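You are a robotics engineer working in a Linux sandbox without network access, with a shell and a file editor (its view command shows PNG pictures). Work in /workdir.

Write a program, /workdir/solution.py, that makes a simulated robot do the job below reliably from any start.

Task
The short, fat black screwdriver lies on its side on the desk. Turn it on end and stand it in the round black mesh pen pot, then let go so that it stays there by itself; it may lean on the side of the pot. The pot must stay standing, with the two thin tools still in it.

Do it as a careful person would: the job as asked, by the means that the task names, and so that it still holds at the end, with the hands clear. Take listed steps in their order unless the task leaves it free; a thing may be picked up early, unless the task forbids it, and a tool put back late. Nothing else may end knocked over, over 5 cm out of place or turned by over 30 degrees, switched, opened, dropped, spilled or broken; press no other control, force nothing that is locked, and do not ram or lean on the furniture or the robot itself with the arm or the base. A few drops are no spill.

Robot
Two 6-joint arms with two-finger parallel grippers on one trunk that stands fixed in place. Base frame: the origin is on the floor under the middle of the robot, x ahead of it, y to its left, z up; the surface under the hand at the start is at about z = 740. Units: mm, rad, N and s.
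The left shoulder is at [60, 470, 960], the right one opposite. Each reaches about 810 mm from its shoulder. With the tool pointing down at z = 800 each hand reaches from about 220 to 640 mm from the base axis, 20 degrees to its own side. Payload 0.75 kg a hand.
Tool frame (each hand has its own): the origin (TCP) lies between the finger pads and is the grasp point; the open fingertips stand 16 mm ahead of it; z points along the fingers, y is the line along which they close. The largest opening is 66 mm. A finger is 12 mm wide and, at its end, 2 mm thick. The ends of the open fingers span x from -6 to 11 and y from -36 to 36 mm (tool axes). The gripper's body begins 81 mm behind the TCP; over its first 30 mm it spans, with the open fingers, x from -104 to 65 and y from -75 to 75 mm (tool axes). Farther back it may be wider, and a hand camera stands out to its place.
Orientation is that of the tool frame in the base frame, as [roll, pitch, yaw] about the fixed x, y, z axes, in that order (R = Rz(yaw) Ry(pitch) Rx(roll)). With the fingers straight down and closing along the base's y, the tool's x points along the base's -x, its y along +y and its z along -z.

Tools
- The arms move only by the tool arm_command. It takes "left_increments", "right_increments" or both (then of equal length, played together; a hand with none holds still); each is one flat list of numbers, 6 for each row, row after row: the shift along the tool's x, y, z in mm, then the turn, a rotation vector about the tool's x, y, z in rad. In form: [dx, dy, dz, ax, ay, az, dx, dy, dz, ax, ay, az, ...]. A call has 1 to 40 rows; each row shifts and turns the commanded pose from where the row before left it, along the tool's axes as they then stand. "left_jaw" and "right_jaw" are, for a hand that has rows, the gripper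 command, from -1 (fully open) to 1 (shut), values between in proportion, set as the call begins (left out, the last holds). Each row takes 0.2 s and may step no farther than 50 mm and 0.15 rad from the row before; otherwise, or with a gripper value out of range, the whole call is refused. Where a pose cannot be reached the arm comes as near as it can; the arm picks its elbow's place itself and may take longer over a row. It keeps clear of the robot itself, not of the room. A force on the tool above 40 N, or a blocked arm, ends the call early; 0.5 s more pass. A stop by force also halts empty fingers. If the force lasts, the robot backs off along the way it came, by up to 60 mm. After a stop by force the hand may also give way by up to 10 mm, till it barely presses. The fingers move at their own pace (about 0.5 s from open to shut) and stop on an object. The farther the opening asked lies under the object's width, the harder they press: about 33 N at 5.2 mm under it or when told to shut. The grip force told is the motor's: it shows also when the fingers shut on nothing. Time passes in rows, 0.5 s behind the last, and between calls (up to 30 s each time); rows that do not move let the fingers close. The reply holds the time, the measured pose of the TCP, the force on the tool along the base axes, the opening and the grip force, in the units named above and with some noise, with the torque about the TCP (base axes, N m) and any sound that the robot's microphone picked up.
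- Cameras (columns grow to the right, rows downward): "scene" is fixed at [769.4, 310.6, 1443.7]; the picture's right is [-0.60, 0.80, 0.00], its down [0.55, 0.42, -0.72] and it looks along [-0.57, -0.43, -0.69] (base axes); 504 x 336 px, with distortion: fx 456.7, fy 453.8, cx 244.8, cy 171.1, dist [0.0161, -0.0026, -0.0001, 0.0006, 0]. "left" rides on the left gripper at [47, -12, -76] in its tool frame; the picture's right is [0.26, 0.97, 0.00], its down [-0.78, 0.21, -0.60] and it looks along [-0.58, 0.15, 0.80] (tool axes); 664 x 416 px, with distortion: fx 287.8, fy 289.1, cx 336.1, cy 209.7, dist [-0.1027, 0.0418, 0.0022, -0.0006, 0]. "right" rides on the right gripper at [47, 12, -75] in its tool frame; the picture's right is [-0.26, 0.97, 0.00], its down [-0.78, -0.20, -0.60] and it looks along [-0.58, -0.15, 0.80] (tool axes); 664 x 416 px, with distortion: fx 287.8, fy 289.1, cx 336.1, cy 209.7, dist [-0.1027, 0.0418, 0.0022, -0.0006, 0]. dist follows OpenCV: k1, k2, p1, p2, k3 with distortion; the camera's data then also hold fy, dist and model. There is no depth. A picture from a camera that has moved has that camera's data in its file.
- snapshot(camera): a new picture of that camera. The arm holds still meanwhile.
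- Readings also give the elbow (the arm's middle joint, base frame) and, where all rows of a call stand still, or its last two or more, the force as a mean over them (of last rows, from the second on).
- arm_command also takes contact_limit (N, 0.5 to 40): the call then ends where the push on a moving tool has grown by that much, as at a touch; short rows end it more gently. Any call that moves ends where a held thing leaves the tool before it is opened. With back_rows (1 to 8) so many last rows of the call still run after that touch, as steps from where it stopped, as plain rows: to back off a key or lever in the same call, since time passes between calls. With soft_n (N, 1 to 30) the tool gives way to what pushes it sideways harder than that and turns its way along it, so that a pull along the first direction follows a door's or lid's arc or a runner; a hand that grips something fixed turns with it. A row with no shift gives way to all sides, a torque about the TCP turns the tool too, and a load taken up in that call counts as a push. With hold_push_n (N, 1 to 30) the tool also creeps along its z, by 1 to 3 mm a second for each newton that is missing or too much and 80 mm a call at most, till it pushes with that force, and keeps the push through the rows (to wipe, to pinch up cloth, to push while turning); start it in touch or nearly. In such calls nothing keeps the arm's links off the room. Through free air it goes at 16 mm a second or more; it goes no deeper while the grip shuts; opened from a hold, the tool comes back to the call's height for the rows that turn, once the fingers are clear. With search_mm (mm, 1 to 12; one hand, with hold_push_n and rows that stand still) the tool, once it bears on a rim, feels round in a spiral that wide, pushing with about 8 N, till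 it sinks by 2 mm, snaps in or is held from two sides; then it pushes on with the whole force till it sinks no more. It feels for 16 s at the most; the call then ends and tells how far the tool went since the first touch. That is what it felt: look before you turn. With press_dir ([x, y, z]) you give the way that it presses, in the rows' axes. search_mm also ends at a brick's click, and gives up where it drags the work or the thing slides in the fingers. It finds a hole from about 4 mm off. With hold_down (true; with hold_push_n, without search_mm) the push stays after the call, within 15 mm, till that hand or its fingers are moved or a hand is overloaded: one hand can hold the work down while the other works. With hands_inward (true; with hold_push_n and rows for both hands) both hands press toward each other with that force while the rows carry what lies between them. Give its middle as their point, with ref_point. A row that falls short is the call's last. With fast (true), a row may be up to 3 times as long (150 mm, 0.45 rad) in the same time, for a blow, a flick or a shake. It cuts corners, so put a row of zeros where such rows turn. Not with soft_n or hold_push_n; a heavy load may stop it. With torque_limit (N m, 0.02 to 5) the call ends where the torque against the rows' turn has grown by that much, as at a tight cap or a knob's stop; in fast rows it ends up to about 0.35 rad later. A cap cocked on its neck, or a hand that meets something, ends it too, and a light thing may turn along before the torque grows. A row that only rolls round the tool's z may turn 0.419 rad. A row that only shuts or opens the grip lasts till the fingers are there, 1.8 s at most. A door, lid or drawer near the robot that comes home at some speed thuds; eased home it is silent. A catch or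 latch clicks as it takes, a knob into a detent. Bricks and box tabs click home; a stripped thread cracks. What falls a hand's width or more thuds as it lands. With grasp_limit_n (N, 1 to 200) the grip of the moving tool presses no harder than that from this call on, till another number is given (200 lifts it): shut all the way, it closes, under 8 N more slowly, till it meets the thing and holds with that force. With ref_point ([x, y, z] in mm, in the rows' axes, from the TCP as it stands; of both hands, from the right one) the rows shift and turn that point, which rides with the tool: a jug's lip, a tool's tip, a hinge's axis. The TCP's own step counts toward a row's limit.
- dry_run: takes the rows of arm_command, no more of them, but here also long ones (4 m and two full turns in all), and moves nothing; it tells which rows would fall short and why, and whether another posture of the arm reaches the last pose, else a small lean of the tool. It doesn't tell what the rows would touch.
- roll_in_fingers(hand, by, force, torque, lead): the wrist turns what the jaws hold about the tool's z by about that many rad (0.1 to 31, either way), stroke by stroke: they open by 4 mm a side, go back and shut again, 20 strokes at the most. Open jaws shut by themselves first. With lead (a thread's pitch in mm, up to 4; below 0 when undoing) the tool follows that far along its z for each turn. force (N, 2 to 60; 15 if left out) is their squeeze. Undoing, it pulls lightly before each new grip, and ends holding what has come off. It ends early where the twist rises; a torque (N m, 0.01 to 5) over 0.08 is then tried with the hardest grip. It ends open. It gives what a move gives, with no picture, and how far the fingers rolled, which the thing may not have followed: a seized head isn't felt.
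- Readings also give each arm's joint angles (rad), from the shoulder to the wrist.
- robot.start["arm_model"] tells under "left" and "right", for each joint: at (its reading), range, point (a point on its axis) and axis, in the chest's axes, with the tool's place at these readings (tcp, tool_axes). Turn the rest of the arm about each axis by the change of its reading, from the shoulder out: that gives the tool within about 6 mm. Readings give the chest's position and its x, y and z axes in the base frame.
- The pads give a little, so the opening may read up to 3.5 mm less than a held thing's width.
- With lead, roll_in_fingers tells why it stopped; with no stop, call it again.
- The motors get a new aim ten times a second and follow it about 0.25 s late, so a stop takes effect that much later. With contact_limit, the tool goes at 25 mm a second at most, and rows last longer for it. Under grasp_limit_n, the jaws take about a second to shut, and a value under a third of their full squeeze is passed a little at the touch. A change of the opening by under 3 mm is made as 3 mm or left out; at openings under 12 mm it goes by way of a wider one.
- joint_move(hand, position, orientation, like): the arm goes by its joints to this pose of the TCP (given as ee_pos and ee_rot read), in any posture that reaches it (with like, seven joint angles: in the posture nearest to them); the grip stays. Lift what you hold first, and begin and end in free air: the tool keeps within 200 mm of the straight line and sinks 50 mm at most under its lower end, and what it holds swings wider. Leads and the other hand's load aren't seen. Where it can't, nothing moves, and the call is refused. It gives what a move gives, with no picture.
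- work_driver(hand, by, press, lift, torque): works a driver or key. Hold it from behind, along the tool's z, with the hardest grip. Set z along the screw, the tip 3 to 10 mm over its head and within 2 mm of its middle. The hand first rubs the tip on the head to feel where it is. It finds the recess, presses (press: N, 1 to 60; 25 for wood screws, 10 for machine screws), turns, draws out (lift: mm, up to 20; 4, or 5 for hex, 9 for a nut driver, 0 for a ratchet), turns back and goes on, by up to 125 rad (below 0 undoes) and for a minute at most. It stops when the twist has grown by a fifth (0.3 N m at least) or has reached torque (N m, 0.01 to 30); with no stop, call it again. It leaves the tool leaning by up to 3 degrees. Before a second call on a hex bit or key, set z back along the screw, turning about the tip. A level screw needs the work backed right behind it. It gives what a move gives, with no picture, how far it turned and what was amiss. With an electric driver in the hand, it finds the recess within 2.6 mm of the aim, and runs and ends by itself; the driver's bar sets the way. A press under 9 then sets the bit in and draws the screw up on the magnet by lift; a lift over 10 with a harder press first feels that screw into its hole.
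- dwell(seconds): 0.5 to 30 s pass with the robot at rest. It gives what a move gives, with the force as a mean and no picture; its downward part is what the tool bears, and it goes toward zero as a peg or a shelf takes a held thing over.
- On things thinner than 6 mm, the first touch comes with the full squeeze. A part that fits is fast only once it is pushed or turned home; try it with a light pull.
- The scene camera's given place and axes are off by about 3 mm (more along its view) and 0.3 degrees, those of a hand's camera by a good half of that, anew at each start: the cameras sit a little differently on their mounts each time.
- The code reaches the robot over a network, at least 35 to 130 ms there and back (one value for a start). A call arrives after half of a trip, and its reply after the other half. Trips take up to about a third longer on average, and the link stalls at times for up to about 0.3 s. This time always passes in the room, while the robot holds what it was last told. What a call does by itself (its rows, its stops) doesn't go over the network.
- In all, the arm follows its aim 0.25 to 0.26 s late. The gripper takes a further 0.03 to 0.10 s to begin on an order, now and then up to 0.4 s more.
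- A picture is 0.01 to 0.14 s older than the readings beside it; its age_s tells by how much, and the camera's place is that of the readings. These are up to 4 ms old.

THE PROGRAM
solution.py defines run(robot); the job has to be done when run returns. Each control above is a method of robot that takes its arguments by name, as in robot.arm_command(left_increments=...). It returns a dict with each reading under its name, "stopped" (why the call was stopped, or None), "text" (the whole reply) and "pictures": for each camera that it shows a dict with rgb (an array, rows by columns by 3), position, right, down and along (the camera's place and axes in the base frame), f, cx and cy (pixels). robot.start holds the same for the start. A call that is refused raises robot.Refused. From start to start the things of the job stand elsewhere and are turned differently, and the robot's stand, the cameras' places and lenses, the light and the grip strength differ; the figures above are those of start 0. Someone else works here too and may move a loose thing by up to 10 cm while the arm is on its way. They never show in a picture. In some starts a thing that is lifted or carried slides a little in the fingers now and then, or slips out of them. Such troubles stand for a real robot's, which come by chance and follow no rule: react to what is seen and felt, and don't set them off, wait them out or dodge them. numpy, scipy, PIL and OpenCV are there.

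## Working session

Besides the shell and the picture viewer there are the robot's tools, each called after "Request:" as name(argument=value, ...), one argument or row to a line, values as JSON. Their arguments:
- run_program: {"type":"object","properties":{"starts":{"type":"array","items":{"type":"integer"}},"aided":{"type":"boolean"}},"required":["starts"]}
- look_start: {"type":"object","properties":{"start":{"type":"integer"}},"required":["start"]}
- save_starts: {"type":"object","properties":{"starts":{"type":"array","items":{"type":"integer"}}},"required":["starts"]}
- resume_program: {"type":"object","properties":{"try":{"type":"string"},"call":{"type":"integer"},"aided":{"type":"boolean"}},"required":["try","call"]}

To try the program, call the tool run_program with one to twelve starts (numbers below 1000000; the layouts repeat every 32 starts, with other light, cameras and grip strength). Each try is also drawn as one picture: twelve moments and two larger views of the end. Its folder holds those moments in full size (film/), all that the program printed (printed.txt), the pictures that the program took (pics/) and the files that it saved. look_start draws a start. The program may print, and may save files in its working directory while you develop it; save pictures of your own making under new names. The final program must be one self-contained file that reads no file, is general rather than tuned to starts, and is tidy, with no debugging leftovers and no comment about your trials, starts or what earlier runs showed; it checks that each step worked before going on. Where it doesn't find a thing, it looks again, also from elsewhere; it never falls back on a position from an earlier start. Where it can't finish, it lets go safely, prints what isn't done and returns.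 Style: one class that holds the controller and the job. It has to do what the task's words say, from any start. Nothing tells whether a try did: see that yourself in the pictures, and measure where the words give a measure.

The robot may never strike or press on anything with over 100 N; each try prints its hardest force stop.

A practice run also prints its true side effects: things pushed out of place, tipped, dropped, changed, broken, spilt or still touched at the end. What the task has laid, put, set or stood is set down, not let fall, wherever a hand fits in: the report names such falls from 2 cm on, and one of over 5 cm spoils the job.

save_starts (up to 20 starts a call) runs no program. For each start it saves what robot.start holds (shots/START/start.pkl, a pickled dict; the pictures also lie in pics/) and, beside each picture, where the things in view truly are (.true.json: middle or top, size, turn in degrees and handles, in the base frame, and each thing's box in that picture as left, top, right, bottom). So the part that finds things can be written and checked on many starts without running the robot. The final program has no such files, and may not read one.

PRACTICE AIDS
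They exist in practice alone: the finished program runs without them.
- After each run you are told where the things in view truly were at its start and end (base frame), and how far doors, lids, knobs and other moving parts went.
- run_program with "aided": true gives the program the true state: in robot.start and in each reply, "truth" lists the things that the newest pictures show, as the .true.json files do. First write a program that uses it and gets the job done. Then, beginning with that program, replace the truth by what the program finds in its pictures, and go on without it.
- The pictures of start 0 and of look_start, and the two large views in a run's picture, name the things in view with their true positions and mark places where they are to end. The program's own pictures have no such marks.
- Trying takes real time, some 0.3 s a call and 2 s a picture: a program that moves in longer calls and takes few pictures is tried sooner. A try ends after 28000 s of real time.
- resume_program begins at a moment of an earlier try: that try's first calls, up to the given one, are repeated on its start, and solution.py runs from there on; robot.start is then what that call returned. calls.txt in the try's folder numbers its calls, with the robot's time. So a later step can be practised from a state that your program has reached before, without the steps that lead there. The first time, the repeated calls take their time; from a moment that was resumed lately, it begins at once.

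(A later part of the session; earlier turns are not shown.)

```bash
cd /workdir && cat src/b_vision.py src/c_kin.py
```

```text
def make_view(picture):
    """Undistort a picture and work out where it shows black things, wood and red."""
    height, width = picture["rgb"].shape[:2]
    lens = np.array([[picture["f"], 0, picture["cx"]],
                     [0, picture.get("fy", picture["f"]), picture["cy"]], [0, 0, 1.0]])
    pad = 24
    ideal = np.array([[picture["f"], 0, picture["cx"] + pad],
                      [0, picture["f"], picture["cy"] + pad], [0, 0, 1.0]])
    u, v = cv2.initUndistortRectifyMap(lens, np.array(picture.get("dist", [0] * 5), float), None,
                                       ideal, (width + 2 * pad, height + 2 * pad), cv2.CV_32FC1)
    rgb = cv2.remap(np.asarray(picture["rgb"], np.float32), u, v, cv2.INTER_LINEAR,
                    borderMode=cv2.BORDER_REPLICATE)
    seen = ((u > 1) & (u < width - 2) & (v > 1) & (v < height - 2)).astype(np.uint8)
    seen[[0, -1]] = seen[:, [0, -1]] = 0
    red, green, blue = cv2.split(rgb)
    warmth = red - 0.6 * blue
    orange = (red > 1.7 * blue) & (red > 90) & (green > 0.4 * red) & (green < 0.9 * red)
    warmth /= np.median(warmth[orange]) if orange.sum() > 500 else 170.0
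    return {
        "eye": np.array(picture["position"], float),
        "axes": np.array([picture["right"], picture["down"], picture["along"]], float),
        "f": picture["f"], "centre": ideal[:2, 2], "seen": seen, "warmth": warmth,
        "black": np.clip((0.55 - warmth) / 0.25, 0, 1) * np.clip((150 - green) / 50, 0, 1),
        "wood": np.clip((warmth - 0.3) / 0.2, 0, 1) * np.clip(((red - blue) / (red + 10) - 0.25) / 0.2, 0, 1),
        "red": np.clip(((red - green) / (red + 15) - 0.4) / 0.15, 0, 1)
        * np.clip((0.25 - (green - blue) / (red + 15)) / 0.1, 0, 1),
    }


def project(view, points):
    local = (points - view["eye"]) @ view["axes"].T
    return view["f"] * local[..., :2] / np.maximum(local[..., 2:], 5.0) + view["centre"]


def pixels_per_mm(view, point):
    return view["f"] / max((point - view["eye"]) @ view["axes"][2], 5.0)


def lookup(image, pixels):
    """The nearest pixels' values; outside the image, those of its border."""
    index = np.rint(pixels).astype(int)
    return image[np.clip(index[..., 1], 0, image.shape[0] - 1), np.clip(index[..., 0], 0, image.shape[1] - 1)]


def blank_out(view, points, margin):
    """Mark what a convex body hides as not seen."""
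    hull = cv2.convexHull(np.rint(project(view, points)).astype(np.int32))
    cv2.fillConvexPoly(view["seen"], hull, 0)
    cv2.polylines(view["seen"], [hull], True, 0, 2 * margin)


def outline(view, model, pos, rot, spacing):
    """Points on a model's outline, spacing mm apart, and their outward normals in the picture."""
    scale = pixels_per_mm(view, pos)
    hulls = []
    for points, _, _ in model:
        points = points @ rot.T + pos
        pixels = project(view, points)
        order = cv2.convexHull(pixels.astype(np.float32), returnPoints=False)[:, 0]
        order = np.append(order, order[0])
        edges = np.diff(pixels[order], axis=0)
        lengths = np.linalg.norm(edges, axis=1) + 1e-9
        hulls.append((points[order], pixels[order], edges[:, ::-1] * [1, -1] / lengths[:, None], lengths))
    all_points, all_normals = [], []
    for i, (points, _, normals, lengths) in enumerate(hulls):
        if not model[i][1]:
            continue
        ends = np.cumsum(lengths)
        count = int(np.clip(ends[-1] / (spacing * scale), 4, 200))
        along = (np.arange(count) + 0.5) * ends[-1] / count
        edge = np.searchsorted(ends, along)
        share = ((ends[edge] - along) / lengths[edge])[:, None]
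        samples = share * points[edge] + (1 - share) * points[edge + 1]
        pixels = project(view, samples)
        free = np.ones(count, bool)
        for j, (_, corners, sides, _) in enumerate(hulls):
            if j != i and model[j][2]:
                free &= (pixels @ sides.T - np.sum(corners[:-1] * sides, axis=1)).max(axis=1) > 0.3 * scale
        all_points.append(samples[free])
        all_normals.append(normals[edge][free])
    return np.vstack(all_points), np.vstack(all_normals)


def slide(view, model, pos, rot, span, step):
    """Slide a model's outline over the picture to where it best parts black from wood.

    Gives the score and the ray from the camera through the model's origin there.
    """
    scale = pixels_per_mm(view, pos)
    points, normals = outline(view, model, pos, rot, 5.0)
    ticks = np.arange(-span, span + 0.1, step) * scale
    shifts = np.stack(np.meshgrid(ticks, ticks), axis=-1).reshape(-1, 1, 2)
    pixels = project(view, points) + shifts
    inner, outer = pixels - normals * max(1.8 * scale, 1.0), pixels + normals * max(3.0 * scale, 2.0)
    seen = lookup(view["seen"], outer)
    hits = (lookup(view["black"], inner) * lookup(view["wood"], outer) * seen).sum(axis=1)
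    scores = hits / (0.5 * seen.sum(axis=1) + 0.5 * len(points) + 1e-9)
    best = np.argmax(scores)
    pixel = project(view, pos) + shifts[best, 0]
    return scores[best], unit(np.append((pixel - view["centre"]) / view["f"], 1.0) @ view["axes"])


def find_edges(view, pixels, normals, reach, scale):
    """How far along each normal black gives way to wood, whether it does, and whether that is in view."""
    depth = int(np.clip(round(2.4 * scale), 3, 6))
    half = int(2 * max(reach * scale, 2.0))
    ticks = 0.5 * np.arange(-half - depth, half + depth + 1)
    lines = (pixels[:, None] + ticks[:, None] * normals[:, None]).astype(np.float32)
    values = cv2.remap(view["warmth"], lines[..., 0], lines[..., 1], cv2.INTER_LINEAR,
                       borderMode=cv2.BORDER_REPLICATE)
    means = np.lib.stride_tricks.sliding_window_view(values, depth, axis=1).mean(axis=2)
    inside, outside = means[:, :-depth - 1], means[:, depth + 1:]
    ticks = ticks[depth:-depth]
    rise = (outside - inside) * (inside < 0.55)
    best = np.argmax(rise * (1 - 0.3 * (ticks / ticks[-1]) ** 2), axis=1)
    seen = lookup(view["seen"], pixels + 2 * normals) > 0
    found = seen & (rise[np.arange(len(best)), best] > 0.14) & (best > 0) & (best < len(ticks) - 1)
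    return ticks[best], found, seen


def fit(view, model, pos, rot, slack_mm, slack_deg, start=None):
    """Fit a model's outline to the picture, near an expected pose.

    slack_mm (base axes) and slack_deg (the model's axes) tell how far off that pose may be.
    Gives pos, rot, match (the share of the visible outline that lies on an edge) and shown
    (the share of the outline that is in view).
    """
    stiffness = 1 / np.concatenate([np.broadcast_to(slack_mm, 3), np.radians(np.broadcast_to(slack_deg, 3))]) ** 2
    at, facing = np.array(pos if start is None else start, float), rot
    match = shown = 0.0
    for reach in (6, 5, 4, 3, 2.5, 2, 2, 2):
        scale = pixels_per_mm(view, at)
        points, normals = outline(view, model, at, facing, 1.5)
        if len(points) < 10:
            break
        pixels = project(view, points)
        gaps, found, seen = find_edges(view, pixels, normals, reach, scale)
        match = np.sum(found & (np.abs(gaps) <= max(0.9 * scale, 1.0))) / max(seen.sum(), 1)
        shown = seen.mean()
        nudges = [np.broadcast_to(axis, points.shape) for axis in np.eye(3)]
        nudges += [np.cross(axis, points - at) for axis in facing.T]
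        slopes = np.column_stack([np.sum((project(view, points + 1e-3 * n) - pixels) * normals, axis=1) / 1e-3
                                  for n in nudges])
        noise = max(0.2 * reach * scale, 0.7)
        weights = found / (1 + (gaps / noise) ** 2) / max(1.5, scale) ** 2
        drift = np.concatenate([at - pos, Rotation.from_matrix(rot.T @ facing).as_rotvec()])
        change = np.linalg.solve(slopes.T @ (weights[:, None] * slopes) + np.diag(stiffness),
                                 slopes.T @ (weights * gaps) - stiffness * drift)
        at, facing = at + change[:3], facing @ Rotation.from_rotvec(change[3:]).as_matrix()
    return {"pos": at, "rot": facing, "match": match, "shown": shown}


def track(view, model, pos, rot, slack_mm, slack_deg):
    """Like fit, for a thing that may lie a few centimetres from where it is expected."""
    _, ray = slide(view, model, pos, rot, 2 * np.max(slack_mm), 1.5)
    distance = np.linalg.norm(pos - view["eye"])
    fits = [fit(view, model, pos, rot, slack_mm, slack_deg, start)
            for start in [pos] + [view["eye"] + ray * distance * k for k in (0.93, 1.0, 1.07)]]
    return max(fits, key=merit)


def merit(found):
    return found["match"] * np.sqrt(found["shown"])


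def search(view, model, height, rots, slack_mm, slack_deg):
    """The best fit of a model, in any of these rotations, anywhere on the desk; None if there is none."""
    tile = 50.0
    around = np.array([[x, y, 0.0] for x in range(-50, 51, 5) for y in range(-50, 51, 5)])
    guesses = []
    for x, y in itertools.product(np.arange(200, 701, tile), np.arange(-550, 551, tile)):
        pos = np.array([x, y, height])
        pixels = project(view, pos + around)
        seen = lookup(view["seen"], pixels)
        if np.mean(seen * lookup(view["black"], pixels)) < 0.04 or np.mean(seen * lookup(view["wood"], pixels)) < 0.2:
            continue
        score, ray, rot = max(((*slide(view, model, pos, rot, 0.6 * tile, 3.0), rot) for rot in rots),
                              key=lambda guess: guess[0])
        if ray[2] < -0.15:
            guesses.append((score, view["eye"] + ray * (height - view["eye"][2]) / ray[2], rot))
    guesses.sort(key=lambda guess: -guess[0])
    twists = (0, 180, -15, 15) if len(rots) > 1 else (0,)
    fits = [fit(view, model, pos, turn("z", twist) @ rot, slack_mm, slack_deg)
            for _, pos, rot in guesses[:4] for twist in twists]
    return max(fits, key=merit, default=None)


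def find_red_tool(view, pot):
    """The bearings, in degrees from the pot's axis, of the red tool's foot and top; None if it is not seen."""
    bearings = np.arange(0, 360, 6)
    ring = np.array([heading(b) for b in bearings])
    feet, tops = 29 * ring - (POT_DEPTH - 3) * UP, 32 * ring
    share = np.linspace(0.05, 0.9, 24)[:, None]
    rods = feet[:, None, None] * (1 - share) + tops[None, :, None] * share
    pixels = project(view, rods @ pot["rot"].T + pot["pos"])
    scores = lookup(cv2.GaussianBlur(view["red"], (0, 0), 1.5), pixels).mean(axis=2)
    foot, top = np.unravel_index(np.argmax(scores), scores.shape)
    return (bearings[foot], bearings[top]) if scores[foot, top] > 0.3 else None


def joints_for(shoulder, pos, rot):
    """Waist, shoulder, elbow and the three wrist angles for a pose, and the wrist's distance."""
    arm = pos - WRIST_TO_TCP * rot[:, 2] - shoulder
    span = np.linalg.norm(arm)
    elbow = np.arccos(np.clip((span ** 2 - UPPER_ARM ** 2 - FOREARM ** 2) / (2 * UPPER_ARM * FOREARM), -1, 1))
    waist = np.arctan2(arm[1], arm[0])
    lift = np.arcsin(arm[2] / span) + np.arctan2(FOREARM * np.sin(elbow), UPPER_ARM + FOREARM * np.cos(elbow))
    forearm = Rotation.from_euler("ZY", [waist, elbow - lift])
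    wrist = (forearm.inv() * Rotation.from_matrix(rot @ WRIST_TO_TOOL.T)).as_euler("XYX")
    return np.array([waist, lift, elbow, *wrist]), span


def pose_for(shoulder, joints):
    waist, lift, elbow = joints[:3]
    forearm = Rotation.from_euler("ZY", [waist, elbow - lift])
    rot = (forearm * Rotation.from_euler("XYX", joints[3:])).as_matrix() @ WRIST_TO_TOOL
    upper_arm = Rotation.from_euler("ZY", [waist, -lift]).apply([UPPER_ARM, 0, 0])
    return shoulder + upper_arm + forearm.apply([FOREARM, 0, 0]) + WRIST_TO_TCP * rot[:, 2], rot
```

```bash
cd /workdir && cat src/d_job.py
```

```text
def line(shoulder, start, end, pace):
    """Poses along a straight line, at most pace mm apart; the wrist turns as its joints allow."""
    first, last = joints_for(shoulder, *start)[0], joints_for(shoulder, *end)[0]
    short_turn = degrees_between(start[1], end[1]) < 25 and abs(last[5] - first[5]) < 2.0
    twist = Rotation.from_matrix(start[1].T @ end[1]).as_rotvec()
    rots = [pose_for(shoulder, joints)[1] for joints in np.linspace(first, last, 9)]
    sweep = 8 * np.radians(max(degrees_between(a, b) for a, b in zip(rots, rots[1:])))
    count = int(max(np.linalg.norm(end[0] - start[0]) / pace, sweep / 0.135)) + 1
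    return [(start[0] + share * (end[0] - start[0]),
             start[1] @ Rotation.from_rotvec(share * twist).as_matrix() if short_turn
             else pose_for(shoulder, first + share * (last - first))[1])
            for share in np.arange(1, count + 1) / count]


def rows_between(start, end):
    """The rows of arm_command that lead from one pose to the next."""
    shift = end[0] - start[0]
    twist = Rotation.from_matrix(start[1].T @ end[1]).as_rotvec()
    count = int(max(np.linalg.norm(shift) / 48, np.linalg.norm(twist) / 0.145)) + 1
    return [[*((start[1] @ Rotation.from_rotvec(twist * i / count).as_matrix()).T @ shift / count), *(twist / count)]
            for i in range(count)]


def grip_pose(driver, pitch, roll, yaw):
    """The hand's pose for taking the lying screwdriver by its handle, leaning by these degrees."""
    rot = turn("z", bearing(driver["rot"][:, 0])) @ turn("x", roll) @ turn("y", pitch) @ turn("z", yaw) @ HAND_DOWN
    depth = 7.0 + 14.0 * abs(np.sin(np.radians(roll)))
    return driver["pos"] - depth * rot[:, 2] - 2.0 * rot[:, 0], rot


def backed_off(pose, distance):
    """A pose drawn back along the fingers, and a little aside so that the camera sees past them."""
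    return pose[0] + pose[1] @ [0.15 * distance, 0.0, -distance], pose[1]


def end_on_pose(driver, side):
    """The hand's pose for taking the screwdriver by its butt, its camera toward side.

    The hand is askew to the screwdriver, so that the camera sees the tip past the handle.
    """
    axis = driver["rot"][:, 0]
    return driver["pos"] + (BUTT_X + 7.0) * axis, frame(axis, side) @ turn("y", -15)


HAND_DOWN = frame(-UP, heading(180))


class Job:
    """The controller of both arms, and the job. A step that did not work raises RuntimeError."""

    def __init__(self, robot):
        self.robot = robot
        self.state = robot.start
        self.shoulder, self.aim, self.way = {}, {}, {}
        for hand in ("left", "right"):
            self.shoulder[hand] = np.add(robot.start["chest position"], robot.start["arm_model"][hand]["point"][1])
            self.forget_aim(hand)
        self.desk_view = make_view(robot.start["pictures"]["scene"])
        self.pot = None
        self.holder = None
        self.in_hand = None

    # Moving

    def pose(self, hand):
        return (np.array(self.state[hand + "_ee_pos"], float),
                Rotation.from_euler("xyz", self.state[hand + "_ee_rot"]).as_matrix())

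    def forget_aim(self, hand):
        self.aim[hand], self.way[hand] = self.pose(hand), np.zeros(6)

    def command(self, hand, rows, **options):
        for first in range(0, len(rows), 40):
            options[hand + "_increments"] = [float(v) for row in rows[first:first + 40] for v in row]
            self.state = self.robot.arm_command(**options)
            if self.state["stopped"]:
                self.forget_aim(hand)
                raise RuntimeError(f"the {hand} arm stopped: {self.state['stopped']}")

    def follow(self, hand, poses):
        """Lead the hand through poses, aiming ahead by each joint's sag and friction."""
        shoulder = self.shoulder[hand]
        joints = joints_for(shoulder, *self.pose(hand))[0]
        sag = joints_for(shoulder, *self.aim[hand])[0] - joints - JOINT_FRICTION * self.way[hand]
        rows = []
        for pose in poses:
            wanted = joints_for(shoulder, *pose)[0]
            self.way[hand] = np.clip(self.way[hand] + (wanted - joints) / 0.002, -1, 1)
            aim = pose_for(shoulder, wanted + sag + JOINT_FRICTION * self.way[hand])
            rows += rows_between(self.aim[hand], aim)
            self.aim[hand], joints = aim, wanted
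        self.command(hand, rows)

    def move(self, hand, pose, pace=20.0, within=4.0):
        """Go straight to a pose, and correct twice at most where the arm ends up off it."""
        for _ in range(3):
            self.follow(hand, line(self.shoulder[hand], self.pose(hand), pose, pace))
            if np.linalg.norm(self.pose(hand)[0] - pose[0]) < within:
                break

    def shift(self, hand, by, pace=15.0):
        pos, rot = self.pose(hand)
        self.move(hand, self.pulled_in(hand, (pos + by, rot)), pace, within=10.0)

    def pulled_in(self, hand, pose):
        """The pose, moved toward the shoulder as far as the arm's length demands."""
        arm = pose[0] - WRIST_TO_TCP * pose[1][:, 2] - self.shoulder[hand]
        excess = np.hypot(*arm[:2]) - np.sqrt(EASY_SPAN ** 2 - arm[2] ** 2)
        return pose[0] - max(excess, 0.0) * heading(bearing(arm)), pose[1]

    def travel(self, hand, pose):
        """Go to a pose by the lowest way that keeps clear of the pot, the desk and the robot."""
        start, shoulder = self.pose(hand), self.shoulder[hand]
        enough = min(25.0, self.clearance(hand, start) - 2, self.clearance(hand, pose) - 2)
        for height in range(760, 1041, 40):
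            stops = [self.pulled_in(hand, (pos + max(height - pos[2], 0.0) * UP, rot)) for pos, rot in (start, pose)]
            stops = [start, *stops, pose]
            poses = [p for a, b in zip(stops, stops[1:]) for p in line(shoulder, a, b, 28.0)]
            poses = [self.pulled_in(hand, p) for p in poses]
            if all(self.clearance(hand, p) >= enough for p in poses):
                break
        self.follow(hand, poses)
        if np.linalg.norm(self.pose(hand)[0] - pose[0]) > 6.0:
            self.move(hand, poses[-1], within=6.0)

    def park(self, hand):
        pose = np.array([290.0, 0.7 * self.shoulder[hand][1], 1030.0]), HAND_DOWN
        if np.linalg.norm(self.pose(hand)[0] - pose[0]) > 20.0:
            self.travel(hand, pose)

    def jaws(self, hand, opening):
        """Set the fingers' opening in mm; 0 grips."""
        self.command(hand, [[0.0] * 6] * 3, **{hand + "_jaw": max(1.0 - 2.0 * opening / FULL_OPENING, -1.0)})

    def reaches(self, hand, pose):
        joints, span = joints_for(self.shoulder[hand], *pose)
        return 200 < span < MAX_SPAN and abs(joints[3]) < 2.6 and 0.4 < joints[4] < 2.1 and abs(joints[5]) < 2.98

    def clearance(self, hand, pose):
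        """How far the hand and its load keep from the pot, the robot's plate and the desk."""
        front = finger_parts(50.0)
        if hand == self.holder:
            front += [points[::4] @ self.in_hand["rot"].T + self.in_hand["pos"] for points, _, _ in DRIVER]
        points = np.vstack([HAND_BODY, *front]) @ pose[1].T + pose[0]
        x, _, z = points.T
        gaps = [np.hypot(np.maximum(x - PLATE_EDGE_X, 0), np.maximum(z - PLATE_TOP_Z, 0)).min(),
                z[:len(HAND_BODY)].min() - DESK_Z, z.min() - DESK_Z + 20.0]
        if self.pot is not None:
            radial = np.linalg.norm(points[:, :2] - self.pot[:2], axis=1) - POT_RADIUS - 6.0
            gaps.append(np.hypot(np.maximum(radial, 0), np.maximum(z - MOUTH_Z - TOOLS_ABOVE_MOUTH, 0)).min())
        return min(gaps)

    # Looking

    def look(self, camera):
        view = make_view(self.robot.snapshot(camera=camera)["pictures"][camera])
        if camera != "scene":
            pos, rot = self.pose(camera)
            for corners in finger_parts(self.state[camera + "_width"]):
                blank_out(view, corners @ rot.T + pos, 4)
        return view

    def views(self):
        """Pictures of the desk: the fixed camera's, then the free hands' from several places."""
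        yield "scene", self.look("scene")
        free = [hand for hand in ("right", "left") if hand != self.holder]
        for hand in free:
            self.park(hand)
        yield "scene", self.look("scene")
        for hand in free if self.holder is None else []:
            side = np.sign(self.shoulder[hand][1])
            for x, y in ((300, 330), (300, 180), (300, 30), (420, 80), (440, 280)):
                self.travel(hand, (np.array([x, side * y, 1000.0]), HAND_DOWN @ turn("y", 15)))
                yield hand, self.look(hand)
            self.park(hand)

    def spot_pot(self, camera, view):
        """Note where the pot stands, if this picture shows it."""
        slack = ([40, 40, 1], 0.5) if camera == "scene" else ([20, 20, 8], 4)
        pot = search(view, POT, MOUTH_Z, [np.eye(3)], *slack)
        if pot is None or merit(pot) < 0.45:
            return None
        self.pot = pot["pos"]
        return pot

    def find_driver(self):
        """Find the pot, and the screwdriver where it lies on the desk."""
        driver = None
        for camera, view in self.views():
            pot = self.spot_pot(camera, view)
            if pot is not None:
                blank_out(view, np.vstack([points for points, _, _ in POT]) @ pot["rot"].T + pot["pos"], 1)
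            driver = driver or self.spot_driver(camera, view)
            if driver is not None and self.pot is not None:
                return driver
        raise RuntimeError("the pot is not in sight" if self.pot is None else "the screwdriver is not in sight")

    @staticmethod
    def spot_driver(camera, view):
        slack = ([40, 40, 1], [1, 1, 40]) if camera == "scene" else ([20, 20, 8], [5, 4, 40])
        driver = search(view, DRIVER, LYING_Z, [lying(yaw) for yaw in range(0, 360, 30)], *slack)
        return driver if driver is not None and merit(driver) > 0.55 else None

    def held_driver(self):
        """The held screwdriver's pose in the base frame, as last seen."""
        pos, rot = self.pose(self.holder)
        return {"pos": pos + rot @ self.in_hand["pos"], "rot": rot @ self.in_hand["rot"]}

    def note_hold(self, hand, driver):
        pos, rot = self.pose(hand)
        self.holder = hand
        self.in_hand = {"pos": rot.T @ (driver["pos"] - pos), "rot": rot.T @ driver["rot"]}

    def grips(self, hand):
        return 20.0 < self.state[hand + "_width"] < 42.0 and self.state[hand + "_grip_force"] > 5.0

    def check_hold(self):
        """Feel that the screwdriver is still held and see how it sits. Gives the picture, with it blanked out."""
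        hand = self.holder
        if not self.grips(hand):
            raise RuntimeError(f"the {hand} hand has lost the screwdriver")
        view, driver = self.look(hand), self.held_driver()
        seen = track(view, DRIVER, driver["pos"], driver["rot"], 4, 6)
        if merit(seen) > 0.3:
            driver = seen
            self.note_hold(hand, driver)
        for points, _, _ in DRIVER:
            blank_out(view, points @ driver["rot"].T + driver["pos"], 3)
        return view

    def clutter(self, place, radius):
        """The share of the desk round a place that is not seen to be bare wood."""
        rings = np.array([r * heading(b) for r in np.linspace(0.3, 1, 4) * radius for b in range(0, 360, 15)])
        pixels = project(self.desk_view, rings + [place[0], place[1], DESK_Z])
        return np.mean(np.where(lookup(self.desk_view["seen"], pixels), lookup(self.desk_view["wood"], pixels) < 0.5, 0.3))

    # Picking up

    def plan_grip(self, driver):
        """Choose the hand and its lean. Gives them, and whether that grip suits the handover."""
        fitting = itertools.product(["right"], (0, 6, 12, 20, 28), (-16, -8, 0, 8, 16), (-12, 0, 12))
        any_grip = itertools.product(["right", "left"], range(-30, 31, 10), range(-24, 25, 8), (0, 180))
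        for suits, options, least in ((True, fitting, 12.0), (False, any_grip, 3.0)):
            plans = []
            for hand, pitch, roll, yaw in options:
                poses = [backed_off(grip_pose(driver, pitch, roll, yaw), d) for d in (0, 50, 100, 150)]
                spare = [grip_pose(driver, pitch, roll, yaw + d) for d in (-5, 5)]
                if all(self.reaches(hand, pose) for pose in poses[:2] + spare):
                    room = min(self.clearance(hand, pose) for pose in poses)
                    cost = 0.3 * abs(pitch - 10) + abs(roll) + 2 * abs((yaw + 90) % 180 - 90) + 2 * max(22 - room, 0)
                    cost += 0.8 * max(joints_for(self.shoulder[hand], *poses[0])[1] - EASY_SPAN, 0)
                    if room >= least:
                        plans.append((cost, hand, (pitch, roll, yaw)))
            if plans:
                return *min(plans)[1:], suits
        raise RuntimeError("no hand can get at the screwdriver")

    def pick_up(self):
        """Take the screwdriver from above. Tells whether the grip suits the handover."""
        driver = self.find_driver()
        hand, lean, suits = self.plan_grip(driver)
        self.park("left" if hand == "right" else "right")
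        self.jaws(hand, 60.0)
        self.travel(hand, self.pulled_in(hand, backed_off(grip_pose(driver, *lean), 140)))
        seen = self.spot_driver(hand, self.look(hand))
        pot_before = self.pot
        self.spot_pot("scene", self.look("scene"))
        if (seen is None or np.linalg.norm(seen["pos"] - driver["pos"]) > 40
                or degrees_between(seen["rot"], driver["rot"]) > 30 or np.linalg.norm(self.pot - pot_before) > 15):
            raise RuntimeError("the things are not where they were")
        driver = seen
        for distance, slack in ((60, 8), (28, 5), (0, 4)):
            self.move(hand, backed_off(grip_pose(driver, *lean), distance), pace=6 + distance / 4, within=3.0)
            driver = track(self.look(hand), DRIVER, driver["pos"], lying(bearing(driver["rot"][:, 0])), slack, [5, 4, 6])
            if merit(driver) < 0.4:
                raise RuntimeError("the screwdriver is not under the hand")
        if np.linalg.norm(grip_pose(driver, *lean)[0] - self.pose(hand)[0]) > 4.0:
            self.move(hand, grip_pose(driver, *lean), pace=5.0)
        self.jaws(hand, 0.0)
        if not self.grips(hand):
            raise RuntimeError("the fingers missed the handle")
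        self.note_hold(hand, driver)
        self.square_up()
        self.shift(hand, 45 * UP, pace=10.0)
        self.check_hold()
        return suits

    def square_up(self):
        """Shutting, the fingers have centred the handle and laid its faces against their pads."""
        axis = unit(self.in_hand["rot"][:, 0] * [1, 0, 1])
        faces = [frame(z, axis) for z in ([0, 1, 0], [0, -1, 0], np.cross(axis, [0, 1, 0]), np.cross([0, 1, 0], axis))]
        self.in_hand = {"pos": self.in_hand["pos"] * [1, 0, 1],
                        "rot": min(faces, key=lambda rot: degrees_between(rot, self.in_hand["rot"]))}

    def carrying_pose(self, pos, rot):
        """The pose of the holding hand that puts the screwdriver at this pose."""
        hand_rot = rot @ self.in_hand["rot"].T
        return pos - hand_rot @ self.in_hand["pos"], hand_rot

    def lay_down(self):
        """Lay the screwdriver on bare desk where the right hand can take it well."""
        hand, driver = self.holder, self.held_driver()
        plans = []
        for x, y, swing in itertools.product(range(300, 441, 35), range(-200, 1, 40), range(-90, 91, 30)):
            pos = np.array([x, y, LYING_Z])
            rot = turn("z", swing) @ driver["rot"]
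            pose, next_grip = self.carrying_pose(pos, rot), grip_pose({"pos": pos, "rot": rot}, 10, 0, 0)
            if (self.reaches(hand, pose) and self.reaches("right", next_grip)
                    and abs(joints_for(self.shoulder["right"], *next_grip)[0][5]) < 2.6):
                room = min(self.clearance(hand, pose), np.linalg.norm((pos - self.pot)[:2]) - 150)
                plans.append((max(20 - room, 0) + 100 * self.clutter(pos, 90) + 0.05 * abs(swing)
                              + 0.03 * np.linalg.norm(pos - driver["pos"]), pose))
        if not plans:
            raise RuntimeError("there is no place to lay the screwdriver")
        pos, rot = min(plans, key=lambda plan: plan[0])[1]
        self.travel(hand, (pos + 35 * UP, rot))
        self.move(hand, (pos + 12 * UP, rot), pace=8.0)
        self.lower(hand, 26.0)
        self.release(hand, 60.0)

    def lower(self, hand, distance, push=5.0):
        """Lower the hand until it trails by push mm. Tells whether it met something."""
        pos, rot = self.pose(hand)
        steps = int(np.ceil(distance / 4.0))
        for step in range(1, steps + 1):
            self.follow(hand, [(np.append(pos[:2], self.pose(hand)[0][2] - distance / steps), rot)])
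            if self.pose(hand)[0][2] - pos[2] + step * distance / steps > push:
                return True
        return False

    def release(self, hand, opening):
        self.jaws(hand, opening)
        self.holder = None
        self.shift(hand, 70 * UP, pace=8.0)

    # Handing over

    def plan_handover(self):
        """The right hand's pose for offering the butt, tip slanting down, over bare desk."""
        plans = []
        for x, y, z, toward, dip in itertools.product(range(300, 421, 40), range(-180, 61, 40), (840, 900),
                                                      (-110, -90, -70), (60, 70)):
            pos = np.array([x, y, z], float)
            rot = turn("z", toward) @ turn("y", dip)
            axis = self.in_hand["rot"][:, 0]
            hand_rot = rot @ frame(np.cross(axis, [0, 1, 0]), axis).T
            offer = pos - hand_rot @ self.in_hand["pos"], hand_rot
            take = end_on_pose({"pos": pos, "rot": rot}, -hand_rot[:, 1])
            poses = [("right", offer), ("right", backed_off(offer, 70)), ("left", take), ("left", backed_off(take, 70))]
            if all(self.reaches(*pose) for pose in poses):
                room = min(self.clearance(*pose) for pose in poses)
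                bend = min(joints_for(self.shoulder[hand], *pose)[0][4] for hand, pose in poses)
                backdrop = pos + 70 * hand_rot[:, 1] + 40 * heading(toward)
                plans.append((2 * max(35 - room, 0) + 60 * max(0.7 - bend, 0) + 0.2 * z
                              + 100 * self.clutter(pos, 110) + 100 * self.clutter(backdrop, 70)
                              + 0.5 * max(130 - np.linalg.norm((backdrop - self.pot)[:2]), 0), offer))
        if not plans:
            raise RuntimeError("the hands have no place to meet")
        return min(plans, key=lambda plan: plan[0])[1]

    def hand_over(self):
        """The left hand takes the butt, its fingers crosswise between those of the right."""
        offer = self.plan_handover()
        if self.pose("right")[0][2] < offer[0][2] - 20:
            level = np.append(offer[0][:2], self.pose("right")[0][2]), frame(-UP, offer[1][:, 0]) @ turn("y", -10)
            if self.clearance("right", level) > 20 and self.reaches("right", level):
                self.travel("right", level)
        self.travel("right", offer)
        self.check_hold()
        self.jaws("left", 54.0)
        expected = self.held_driver()
        giver_pos, giver_rot = self.pose("right")
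        side, axis = -giver_rot[:, 1], expected["rot"][:, 0]
        model = DRIVER + [((corners @ giver_rot.T + giver_pos - expected["pos"]) @ expected["rot"], False, True)
                          for corners in finger_parts(self.state["right_width"])]
        pos, rot = end_on_pose(expected, side)
        self.travel("left", (pos - 130 * axis + 30 * side, rot))
        driver = expected
        for back, aside, slack in ((60, 35, 12), (34, 12, 6), (30, 0, 4), (0, 0, 3)):
            pos, rot = end_on_pose(driver, side)
            self.move("left", (pos - back * driver["rot"][:, 0] + aside * side, rot), pace=6 + back / 4, within=2.5)
            if not self.grips("right"):
                raise RuntimeError("the right hand has lost the screwdriver")
            driver = track(self.look("left"), model, driver["pos"], driver["rot"], slack, slack / 2)
            if merit(driver) < 0.35:
                raise RuntimeError("the left hand does not see the offered handle")
        if np.linalg.norm(end_on_pose(driver, side)[0] - self.pose("left")[0]) > 3.0:
            self.move("left", end_on_pose(driver, side), pace=4.0, within=2.5)
        self.jaws("left", 0.0)
        if not self.grips("left"):
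            raise RuntimeError("the left hand missed the handle")
        self.jaws("right", 60.0)
        self.note_hold("left", driver)
        self.square_up()
        self.shift("right", -75 * giver_rot[:, 2])
        self.check_hold()
        self.shift("right", np.array([0.0, -70.0, 20.0]), pace=25.0)
        self.park("right")

    # Standing it in the pot

    def upright_pose(self, tip, toward, up=UP):
        """The left hand's pose that holds the screwdriver on end, with its tip here and the camera toward a bearing."""
        axis = self.in_hand["rot"][:, 0]
        rot = frame(-up, heading(toward)) @ frame(axis, [1, 0, 0]).T
        return tip - rot @ (self.in_hand["pos"] + TIP_X * axis), rot

    def tip(self):
        driver = self.held_driver()
        return driver["pos"] + TIP_X * driver["rot"][:, 0]

    def hover_over_pot(self):
        self.spot_pot("scene", self.look("scene"))
        toward = bearing(self.shoulder["left"] - self.pot)
        above = (TOOLS_ABOVE_MOUTH + 18) * UP
        self.travel("left", self.upright_pose(self.pot + above + 45 * heading(toward) + 70 * heading(toward + 90), toward))
        view = self.check_hold()
        pot = self.spot_pot("left", view)
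        if pot is None:
            raise RuntimeError("the left hand does not see the pot")
        red = find_red_tool(view, pot)
        print('  red', red)
        twist = 40.0
        if red is not None:
            twist *= np.sign((red[1] - red[0]) % 360 - 179.0)
            toward += (red[1] + twist / 2 - toward + 90) % 180 - 90 - twist / 2
        for height, slack in ((TOOLS_ABOVE_MOUTH + 12, 8), (-5, 5), (-32, 4), (-55, 3)):
            up = pot["rot"][:, 2]
            self.move("left", self.upright_pose(pot["pos"] + height * up, toward, up), pace=10.0, within=2.5)
            pot = self.see_pot_below(pot, slack)
        return pot, toward, twist

    def see_pot_below(self, pot, slack):
        pot = track(self.check_hold(), POT, pot["pos"], pot["rot"], slack, [1.5, 1.5, 0.1])
        if merit(pot) < 0.3:
            raise RuntimeError("the pot is not under the screwdriver")
        return pot

    def tip_over_floor(self, pot):
        return (self.tip() - pot["pos"]) @ pot["rot"][:, 2] + POT_DEPTH

    def twist_down(self, depth, degrees):
        """Lower the screwdriver while turning it about its own axis. Gives how far the hand trails."""
        pos, rot = self.pose("left")
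        driver = self.held_driver()
        spin = Rotation.from_rotvec(-np.radians(degrees) * driver["rot"][:, 0]).as_matrix()
        goal = driver["pos"] + spin @ (pos - driver["pos"]) - depth * UP, spin @ rot
        self.follow("left", line(self.shoulder["left"], (pos, rot), goal, 2.5))
        return self.pose("left")[0][2] - goal[0][2]

    def stand_in_pot(self):
        pot, toward, twist = self.hover_over_pot()
        trail = 0.0
        for _ in range(14):
            gap = self.tip_over_floor(pot)
            trail += self.twist_down(5.0, twist / 7 if gap > 4 else 0.0)
            print('  gap %.1f trail %.1f' % (self.tip_over_floor(pot), trail)); self.look("left")
            if trail > 7:
                break
        pot = self.see_pot_below(pot, 3)
        print('END gap %.1f trail %.1f' % (self.tip_over_floor(pot), trail))
        self.twist_down(-1.0, 0.0)
        self.release("left", self.state["left_width"] + 10.0)
        self.look("left")
        self.park("left")
        self.look("scene")

    # The whole job

    def recover(self):
        """After a setback: see who holds the screwdriver, and draw the empty hands back."""
        self.state = self.robot.dwell(seconds=1.0)
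        if self.holder is not None and not self.grips(self.holder):
            self.holder = None
        for hand in ("left", "right"):
            if hand != self.holder and self.pose(hand)[0][2] < 960:
                if self.grips(hand):
                    self.jaws(hand, 46.0)
                self.shift(hand, -60 * self.pose(hand)[1][:, 2], pace=12.0)
        if self.holder == "left":
            self.shift("left", max(MOUTH_Z + TOOLS_ABOVE_MOUTH + 15 - self.tip()[2], 0.0) * UP, pace=8.0)
            self.park("right")
        else:
            self.park("left")

    def run(self):
        for _ in range(10):
            try:
                while self.holder is None and not self.pick_up():
                    self.lay_down()
                if self.holder == "right":
                    self.hand_over()
                self.stand_in_pot()
                return
            except RuntimeError as setback:
                print("Setback:", setback)
                self.recover()


def run(robot):
    Job(robot).run()
```

```bash
cd /workdir && cat src/z_dev.py; cat lg; cat ed.py
```

```text
# ---- development wrapper ----
import pickle, sys, traceback
np.set_printoptions(precision=1, suppress=True, linewidth=200)
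_TILES = []
def _draw(v, m, f, label):
    g = np.clip(v['warmth']*200+20, 0, 255).astype(np.uint8); im = np.dstack([g, g, g]); im[v['seen'] == 0, 0] = 110
    P, N = outline(v, m, f['pos'], f['rot'], 2.); uv = project(v, P)
    if len(uv) < 3: return
    c = (uv.min(0)+uv.max(0))/2; w = min(np.ptp(uv, axis=0).max()*1.5+10, 600); k = 240/w
    im = cv2.warpAffine(im, np.array([[k, 0, 120-k*c[0]], [0, k, 120-k*c[1]]]), (240, 240))
    for u in np.rint((uv-c)*k+120).astype(int):
        if 0 <= u[0] < 239 and 0 <= u[1] < 239: im[u[1]:u[1]+2, u[0]:u[0]+2] = (0, 0, 255)
    cv2.putText(im, f'{len(_TILES)} {label} {merit(f):.2f}', (2, 12), 0, .42, (0, 200, 0), 1); _TILES.append(im)
def _wrap(fn):
    def g(v, m, *a):
        f = fn(v, m, *a); who = sys._getframe(1).f_code.co_name
        if f is None: print('  ', fn.__name__, who, None); return f
        ax = f['rot'][:, 2 if m is POT else 0]
        print(f'   #{len(_TILES)}', fn.__name__, who, v.get('cam'), 'pot' if m is POT else 'drv', f['pos'], 'az %.0f el %.0f' % (bearing(ax), np.degrees(np.arcsin(min(ax[2], 1)))), 'm %.2f s %.2f' % (f['match'], f['shown']),
              ('d ' + str(f['pos']-a[0])) if fn.__name__ == 'track' else '')
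        _draw(v, m, f, who); return f
    return g
track = _wrap(track); search = _wrap(search)
class Dev(Job):
    def __init__(s, robot):
        s.log = []; s.truth = {}; super().__init__(robot); s.upd(robot.start)
        class R:
            def __getattr__(_, n):
                a = getattr(robot, n)
                if n not in ('snapshot', 'arm_command', 'dwell'): return a
                def call(**k):
                    r = a(**k); s.upd(r)
                    if n == 'snapshot':
                        s.log.append((k['camera'], {**{a: b for a, b in s.state.items() if a != 'pictures'}, **r})); s.tell(k['camera'])
                    else:
                        extra = {a: b for a, b in r.items() if not a.startswith(('left', 'right', 'chest')) and a not in ('text', 'time_s', 'truth', 'pictures') and b}
                        if extra: print('   EXTRA', r['time_s'], extra)
                    return r
                return call
        s.robot = R()
    def upd(s, r):
        for q in r.get('truth') or []: s.truth[q['name']] = q
    def tell(s, cam):
        T = s.truth
        if 'pen pot' in T and 'stubby screwdriver' in T and 'pin vice' in T and 'fibreglass brush' in T:
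            d = T['stubby screwdriver']; C = np.array(T['pen pot']['centre'])*[1, 1, 0]; c = np.array(d['centre']); h = np.array(d['handles'][0]) if d.get('handles') else c
            near = np.linalg.norm((c-C)[:2]) < 60
            print(f'      [{len(s.log)-1}] TRUE drv', (c-C if near else c+(h-c)*.78), 'tilt', d['tilt'], 'pot', C[:2], T['pen pot']['tilt'], *([np.array(T[n]['centre'])-C for n in ('fibreglass brush', 'pin vice')] if near else []))
    def look(s, c):
        v = super().look(c); v['cam'] = f'{c}[{len(s.log)-1}]'; return v
    def follow(s, h, poses):
        try: super().follow(h, poses)
        finally:
            p, R = s.pose(h); print(' ', sys._getframe(1).f_code.co_name, h[0], 't%.1f' % s.state['time_s'], len(poses), p, 'err', p-poses[-1][0], '%.1f' % degrees_between(R, poses[-1][1]), 'F', s.state[h+'_wrist_force'], 'w', s.state[h+'_width'])
    def jaws(s, h, o):
        super().jaws(h, o); print('  jaws', h, o, s.state[h+'_width'], s.state[h+'_grip_force'])
    def note_hold(s, h, d):
        super().note_hold(h, d); print('      hold', h, s.in_hand['pos'], np.degrees(np.arcsin(s.in_hand['rot'][:, 0].clip(-1, 1))))
    def plan_grip(s, d):
        r = super().plan_grip(d); print('PLAN', r); return r
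def _main(job): job.run()
def run(robot):
    out = sys.stdout; sys.stdout = open('dev.txt', 'w')
    job = Dev(robot)
    try: _main(job)
    except Exception: print('CRASH', traceback.format_exc())
    finally:
        sys.stdout.close(); sys.stdout = out
        print(''.join(l for l in open('dev.txt') if not l.startswith(' ') or 'File' in l)[-900:])
        pickle.dump(job.log, open('log.pkl', 'wb'))
        if _TILES:
            T = _TILES + [_TILES[0]*0]*(-len(_TILES) % 7)
            cv2.imwrite('fits.png', np.vstack([np.hstack(T[i:i+7]) for i in range(0, len(T), 7)]))
#!/bin/sh
# lg run start [from] [to]
tr -s ' ' < /workdir/runs/$(printf %03d $1)_start$2/dev.txt | grep -vE "~~|\^\^|File |^ self\.|^ try|^ def|^ super|^ raise" | sed 's/\[ /[/g; s/ \]/]/g; s/\. / /g; s/\.\]/]/g; s/,//g' | cut -c1-190
def sub(f,a,b):
    f='/workdir/src/'+f;s=open(f).read();assert s.count(a)==1,(s.count(a),a);open(f,'w').write(s.replace(a,b))
def between(f,a,b,new):
    f='/workdir/src/'+f;s=open(f).read();i=s.index(a);j=s.index(b,i) if b else len(s);open(f,'w').write(s[:i]+new+s[j:])
```

```bash
cd /workdir && ./lg 9 11 | tail -75; ls runs/009_start11
```

```text
 #33 track hand_over left[29] drv [334.2 -144.2 837.7] az -110 el -56 m 0.96 s 1.00 d [0.2 1 -0.3]
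 jaws left 0.0 30.8 23.9
 jaws right 60.0 59.9 0.1
 hold left [6.8 0.9 18.6] [15.1 -0.1 74.9]
 move r t138.2 6 [315 -206.7 874.3] err [0.6 2 1.7] 0.7 F [9.4 6.7 -12.0] w 59.9
 [30] TRUE drv [333.9 -147.5 833.6] tilt 52 pot [430 150] 0
 #34 track check_hold left[30] drv [334 -145.7 837.3] az -109 el -57 m 0.95 s 0.67 d [0 -0.6 -0.9]
 hold left [6.9 0.1 19.7] [14.4 0.3 75.6]
 move r t139.6 3 [316.6 -275.3 894.6] err [1.6 1.4 0.3] 0.5 F [10.8 3.3 -11.4] w 59.9
 travel r t144.4 21 [292.5 -334.3 1030.9] err [2.5 -5.2 0.9] 2.1 F [7.9 4.1 1.4] w 59.9
 [31] TRUE drv [333.9 -148.5 832.6] tilt 51 pot [430 150] 0
 #35 search spot_pot scene[31] pot [427 151.6 838.2] az 12 el 90 m 0.74 s 1.00 
 travel l t147.9 13 [346.5 126.4 972.9] err [-1.9 -0.7 2] 0.5 F [9.0 -12.8 -0.2] w 30.8
 [32] TRUE drv [349.6 127.3 949.3] tilt 84 pot [430 150] 0
 #36 track check_hold left[32] drv [345.2 128 952.8] az -75 el -88 m 0.68 s 0.67 d [0.1 0.7 0.6]
 hold left [7.1 0.6 19] [13.1 -0.4 76.9]
 #37 search spot_pot left[32] pot [420.7 147.4 845.1] az 102 el 89 m 0.69 s 0.78 
 red (np.int64(30) np.int64(174))
 move l t150.3 8 [420.5 150.5 970.2] err [-2.1 1.2 -1] 0.3 F [-14.2 13.7 -5.6] w 30.8
 move l t151.1 1 [423.6 150.3 972.5] err [1 1 1.3] 0.3 F [-14.4 12.1 -5.7] w 30.8
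 [33] TRUE drv [-3 -1 930] tilt 84 pot [430 150] 0 [-11 8 803] [11 -8 803]
 #38 track check_hold left[33] drv [421.9 150.3 952.1] az -138 el -90 m 0.86 s 0.67 d [0.7 -0.6 -0.4]
 hold left [6.4 0.1 19.5] [13.4 0.7 76.6]
 #39 track see_pot_below left[33] pot [422.4 145.3 845.6] az 97 el 88 m 0.84 s 0.48 d [1.7 -2.1 0.5]
 move l t152.9 5 [426.3 145.5 930.6] err [2.5 -2.4 1.6] 0.5 F [2.7 -3.1 5.6] w 30.8
 move l t153.7 1 [423.7 149.5 924.9] err [-0.1 1.6 -4.1] 0.3 F [15.5 -13.2 -0.5] w 30.8
 move l t154.4 1 [421.6 148.9 927] err [-2.2 1 -2] 0.6 F [-1.7 2.3 -9.6] w 30.8
 [34] TRUE drv [-6 -4 884] tilt 83 pot [430 150] 0 [-11 8 803] [11 -8 803]
 #40 track check_hold left[34] drv [417.1 148.5 916.8] az -167 el -83 m 0.67 s 0.62 d [-2.8 0.1 10.2]
 hold left [6.7 -0.5 8.9] [19.7 -0.1 70.3]
 #41 track see_pot_below left[34] pot [423.5 147.2 844] az 112 el 88 m 0.78 s 0.56 d [1.1 1.9 -1.6]
 move l t156.0 4 [426.6 146 897.4] err [0.3 -2.5 6.8] 0.9 F [4.3 -1.9 5.8] w 30.8
 move l t156.8 1 [427.6 147.9 889.6] err [1.3 -0.6 -1] 0.4 F [2.9 -1.5 4.4] w 30.8
 [35] TRUE drv [6 -6 848] tilt 84 pot [430 150] 0 [-11 8 803] [9 -9 803]
 #42 track check_hold left[35] drv [425.2 147.6 875.5] az -24 el -86 m 0.70 s 0.64 d [0.8 0.1 -3.4]
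 hold left [7.1 -0.2 12.3] [17.1 0.1 72.9]
 #43 track see_pot_below left[35] pot [423.7 148.7 841.9] az 125 el 89 m 0.80 s 0.47 d [0.2 1.5 -2.1]
 move l t158.1 3 [425.9 149.2 870.3] err [-0.6 0.1 1.5] 0.5 F [-7.9 6.2 1.1] w 30.8
 [36] TRUE drv [1 -3 827] tilt 84 pot [430 149] 0 [-11 9 803] [-4 -4 801]
 #44 track check_hold left[36] drv [422.4 149.3 855.6] az 51 el -90 m 0.44 s 0.66 d [-0.6 0.2 -0.8]
 hold left [7.9 -0 12.9] [18.2 1.4 71.8]
 #45 track see_pot_below left[36] pot [424.4 149.2 843.1] az 84 el 89 m 0.64 s 0.57 d [0.7 0.5 1.2]
 twist_down l t159.5 3 [425.2 149.1 864.5] err [-0.7 0.3 -0.8] 0.6 F [3.9 -5.4 4.4] w 30.8
 gap 33.7 trail -0.8
 [37] TRUE drv [0 -4 822] tilt 84 pot [430 149] 0 [-11 9 803] [-6 -4 801]
 twist_down l t160.9 3 [427.5 149.4 861.5] err [2.4 0.6 2] 0.3 F [4.3 -4.0 7.6] w 30.8
 gap 30.7 trail 1.2
 [38] TRUE drv [2 -4 819] tilt 84 pot [430 149] 0 [-11 8 803] [-5 -4 801]
 twist_down l t162.2 3 [428.4 148.9 857.2] err [1 -0.2 0.7] 0.6 F [3.9 -3.1 8.5] w 30.8
 gap 26.4 trail 1.9
 [39] TRUE drv [3 -2 814] tilt 84 pot [429 146] 0 [-11 8 803] [-5 -4 801]
 twist_down l t163.4 3 [427 148.9 851.2] err [-1.3 0.3 -1] 0.3 F [3.8 -3.4 8.7] w 30.8
 gap 20.4 trail 0.9
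 [40] TRUE drv [5 2 808] tilt 84 pot [425 142] 0 [-11 6 802] [-5 -4 801]
 twist_down l t164.7 3 [426.6 148.2 845.6] err [-0.2 -0.4 -0.6] 0.4 F [3.0 -2.7 7.5] w 30.8
 gap 14.8 trail 0.3
 [41] TRUE drv [6 5 802] tilt 84 pot [422 138] 0 [-12 7 802] [-6 -4 801]
 twist_down l t166.0 3 [428.7 147 844.4] err [2.3 -0.9 3.8] 0.8 F [0.4 -0.6 11.0] w 30.8
 gap 13.5 trail 4.1
 [42] TRUE drv [7 4 801] tilt 84 pot [422 137] 0 [-11 7 802] [-6 -4 801]
 twist_down l t167.2 3 [429.3 146.1 844] err [0.8 -0.6 4.6] 0.6 F [2.0 -1.4 14.6] w 30.8
 gap 13.1 trail 8.7
 [43] TRUE drv [7 3 800] tilt 84 pot [422 137] 0 [-11 7 802] [-6 -5 801]
 [44] TRUE drv [7 3 800] tilt 84 pot [422 137] 0 [-11 7 802] [-6 -5 801]
 #46 track check_hold left[44] drv [427.9 148.2 824.7] az 72 el -86 m 0.35 s 0.68 d [1 -0 -4.5]
 #47 track see_pot_below left[44] pot [420 140.7 843.7] az 90 el 89 m 0.42 s 0.58 d [-4.3 -8.5 0.6]
END gap 12.7 trail 8.7
 twist_down l t168.3 1 [429.2 146.1 843.9] err [-0.1 0 -1.1] 0.1 F [5.3 -2.5 8.0] w 30.8
 jaws left 40.8 40.8 0.1
 move l t172.9 9 [424.3 148.3 900.1] err [-4.6 2.2 -13.9] 1.8 F [-2.1 0.7 -8.9] w 40.8
 move l t173.9 2 [428.6 147.3 914] err [-0.3 1.2 0] 0.5 F [-2.2 1.4 -7.7] w 40.8
 [45] TRUE drv [12 0 784] tilt 109 pot [424 142] 0 [-14 7 802] [-9 -3 801]
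 travel l t176.9 12 [290.3 326.5 1035.9] err [0.3 -2.4 5.9] 1.8 F [10.8 -7.4 5.3] w 40.8
 move l t177.8 1 [291.3 329.8 1029] err [1.3 0.9 -1] 0.3 F [1.4 -1.6 4.9] w 40.8
 [46] TRUE drv [12 0 784] tilt 109 pot [424 142] 0 [-14 7 802] [-9 -3 801]
calls.txt
dev.txt
film
film.png
fits.png
log.pkl
pics
printed.txt
solution.py
```

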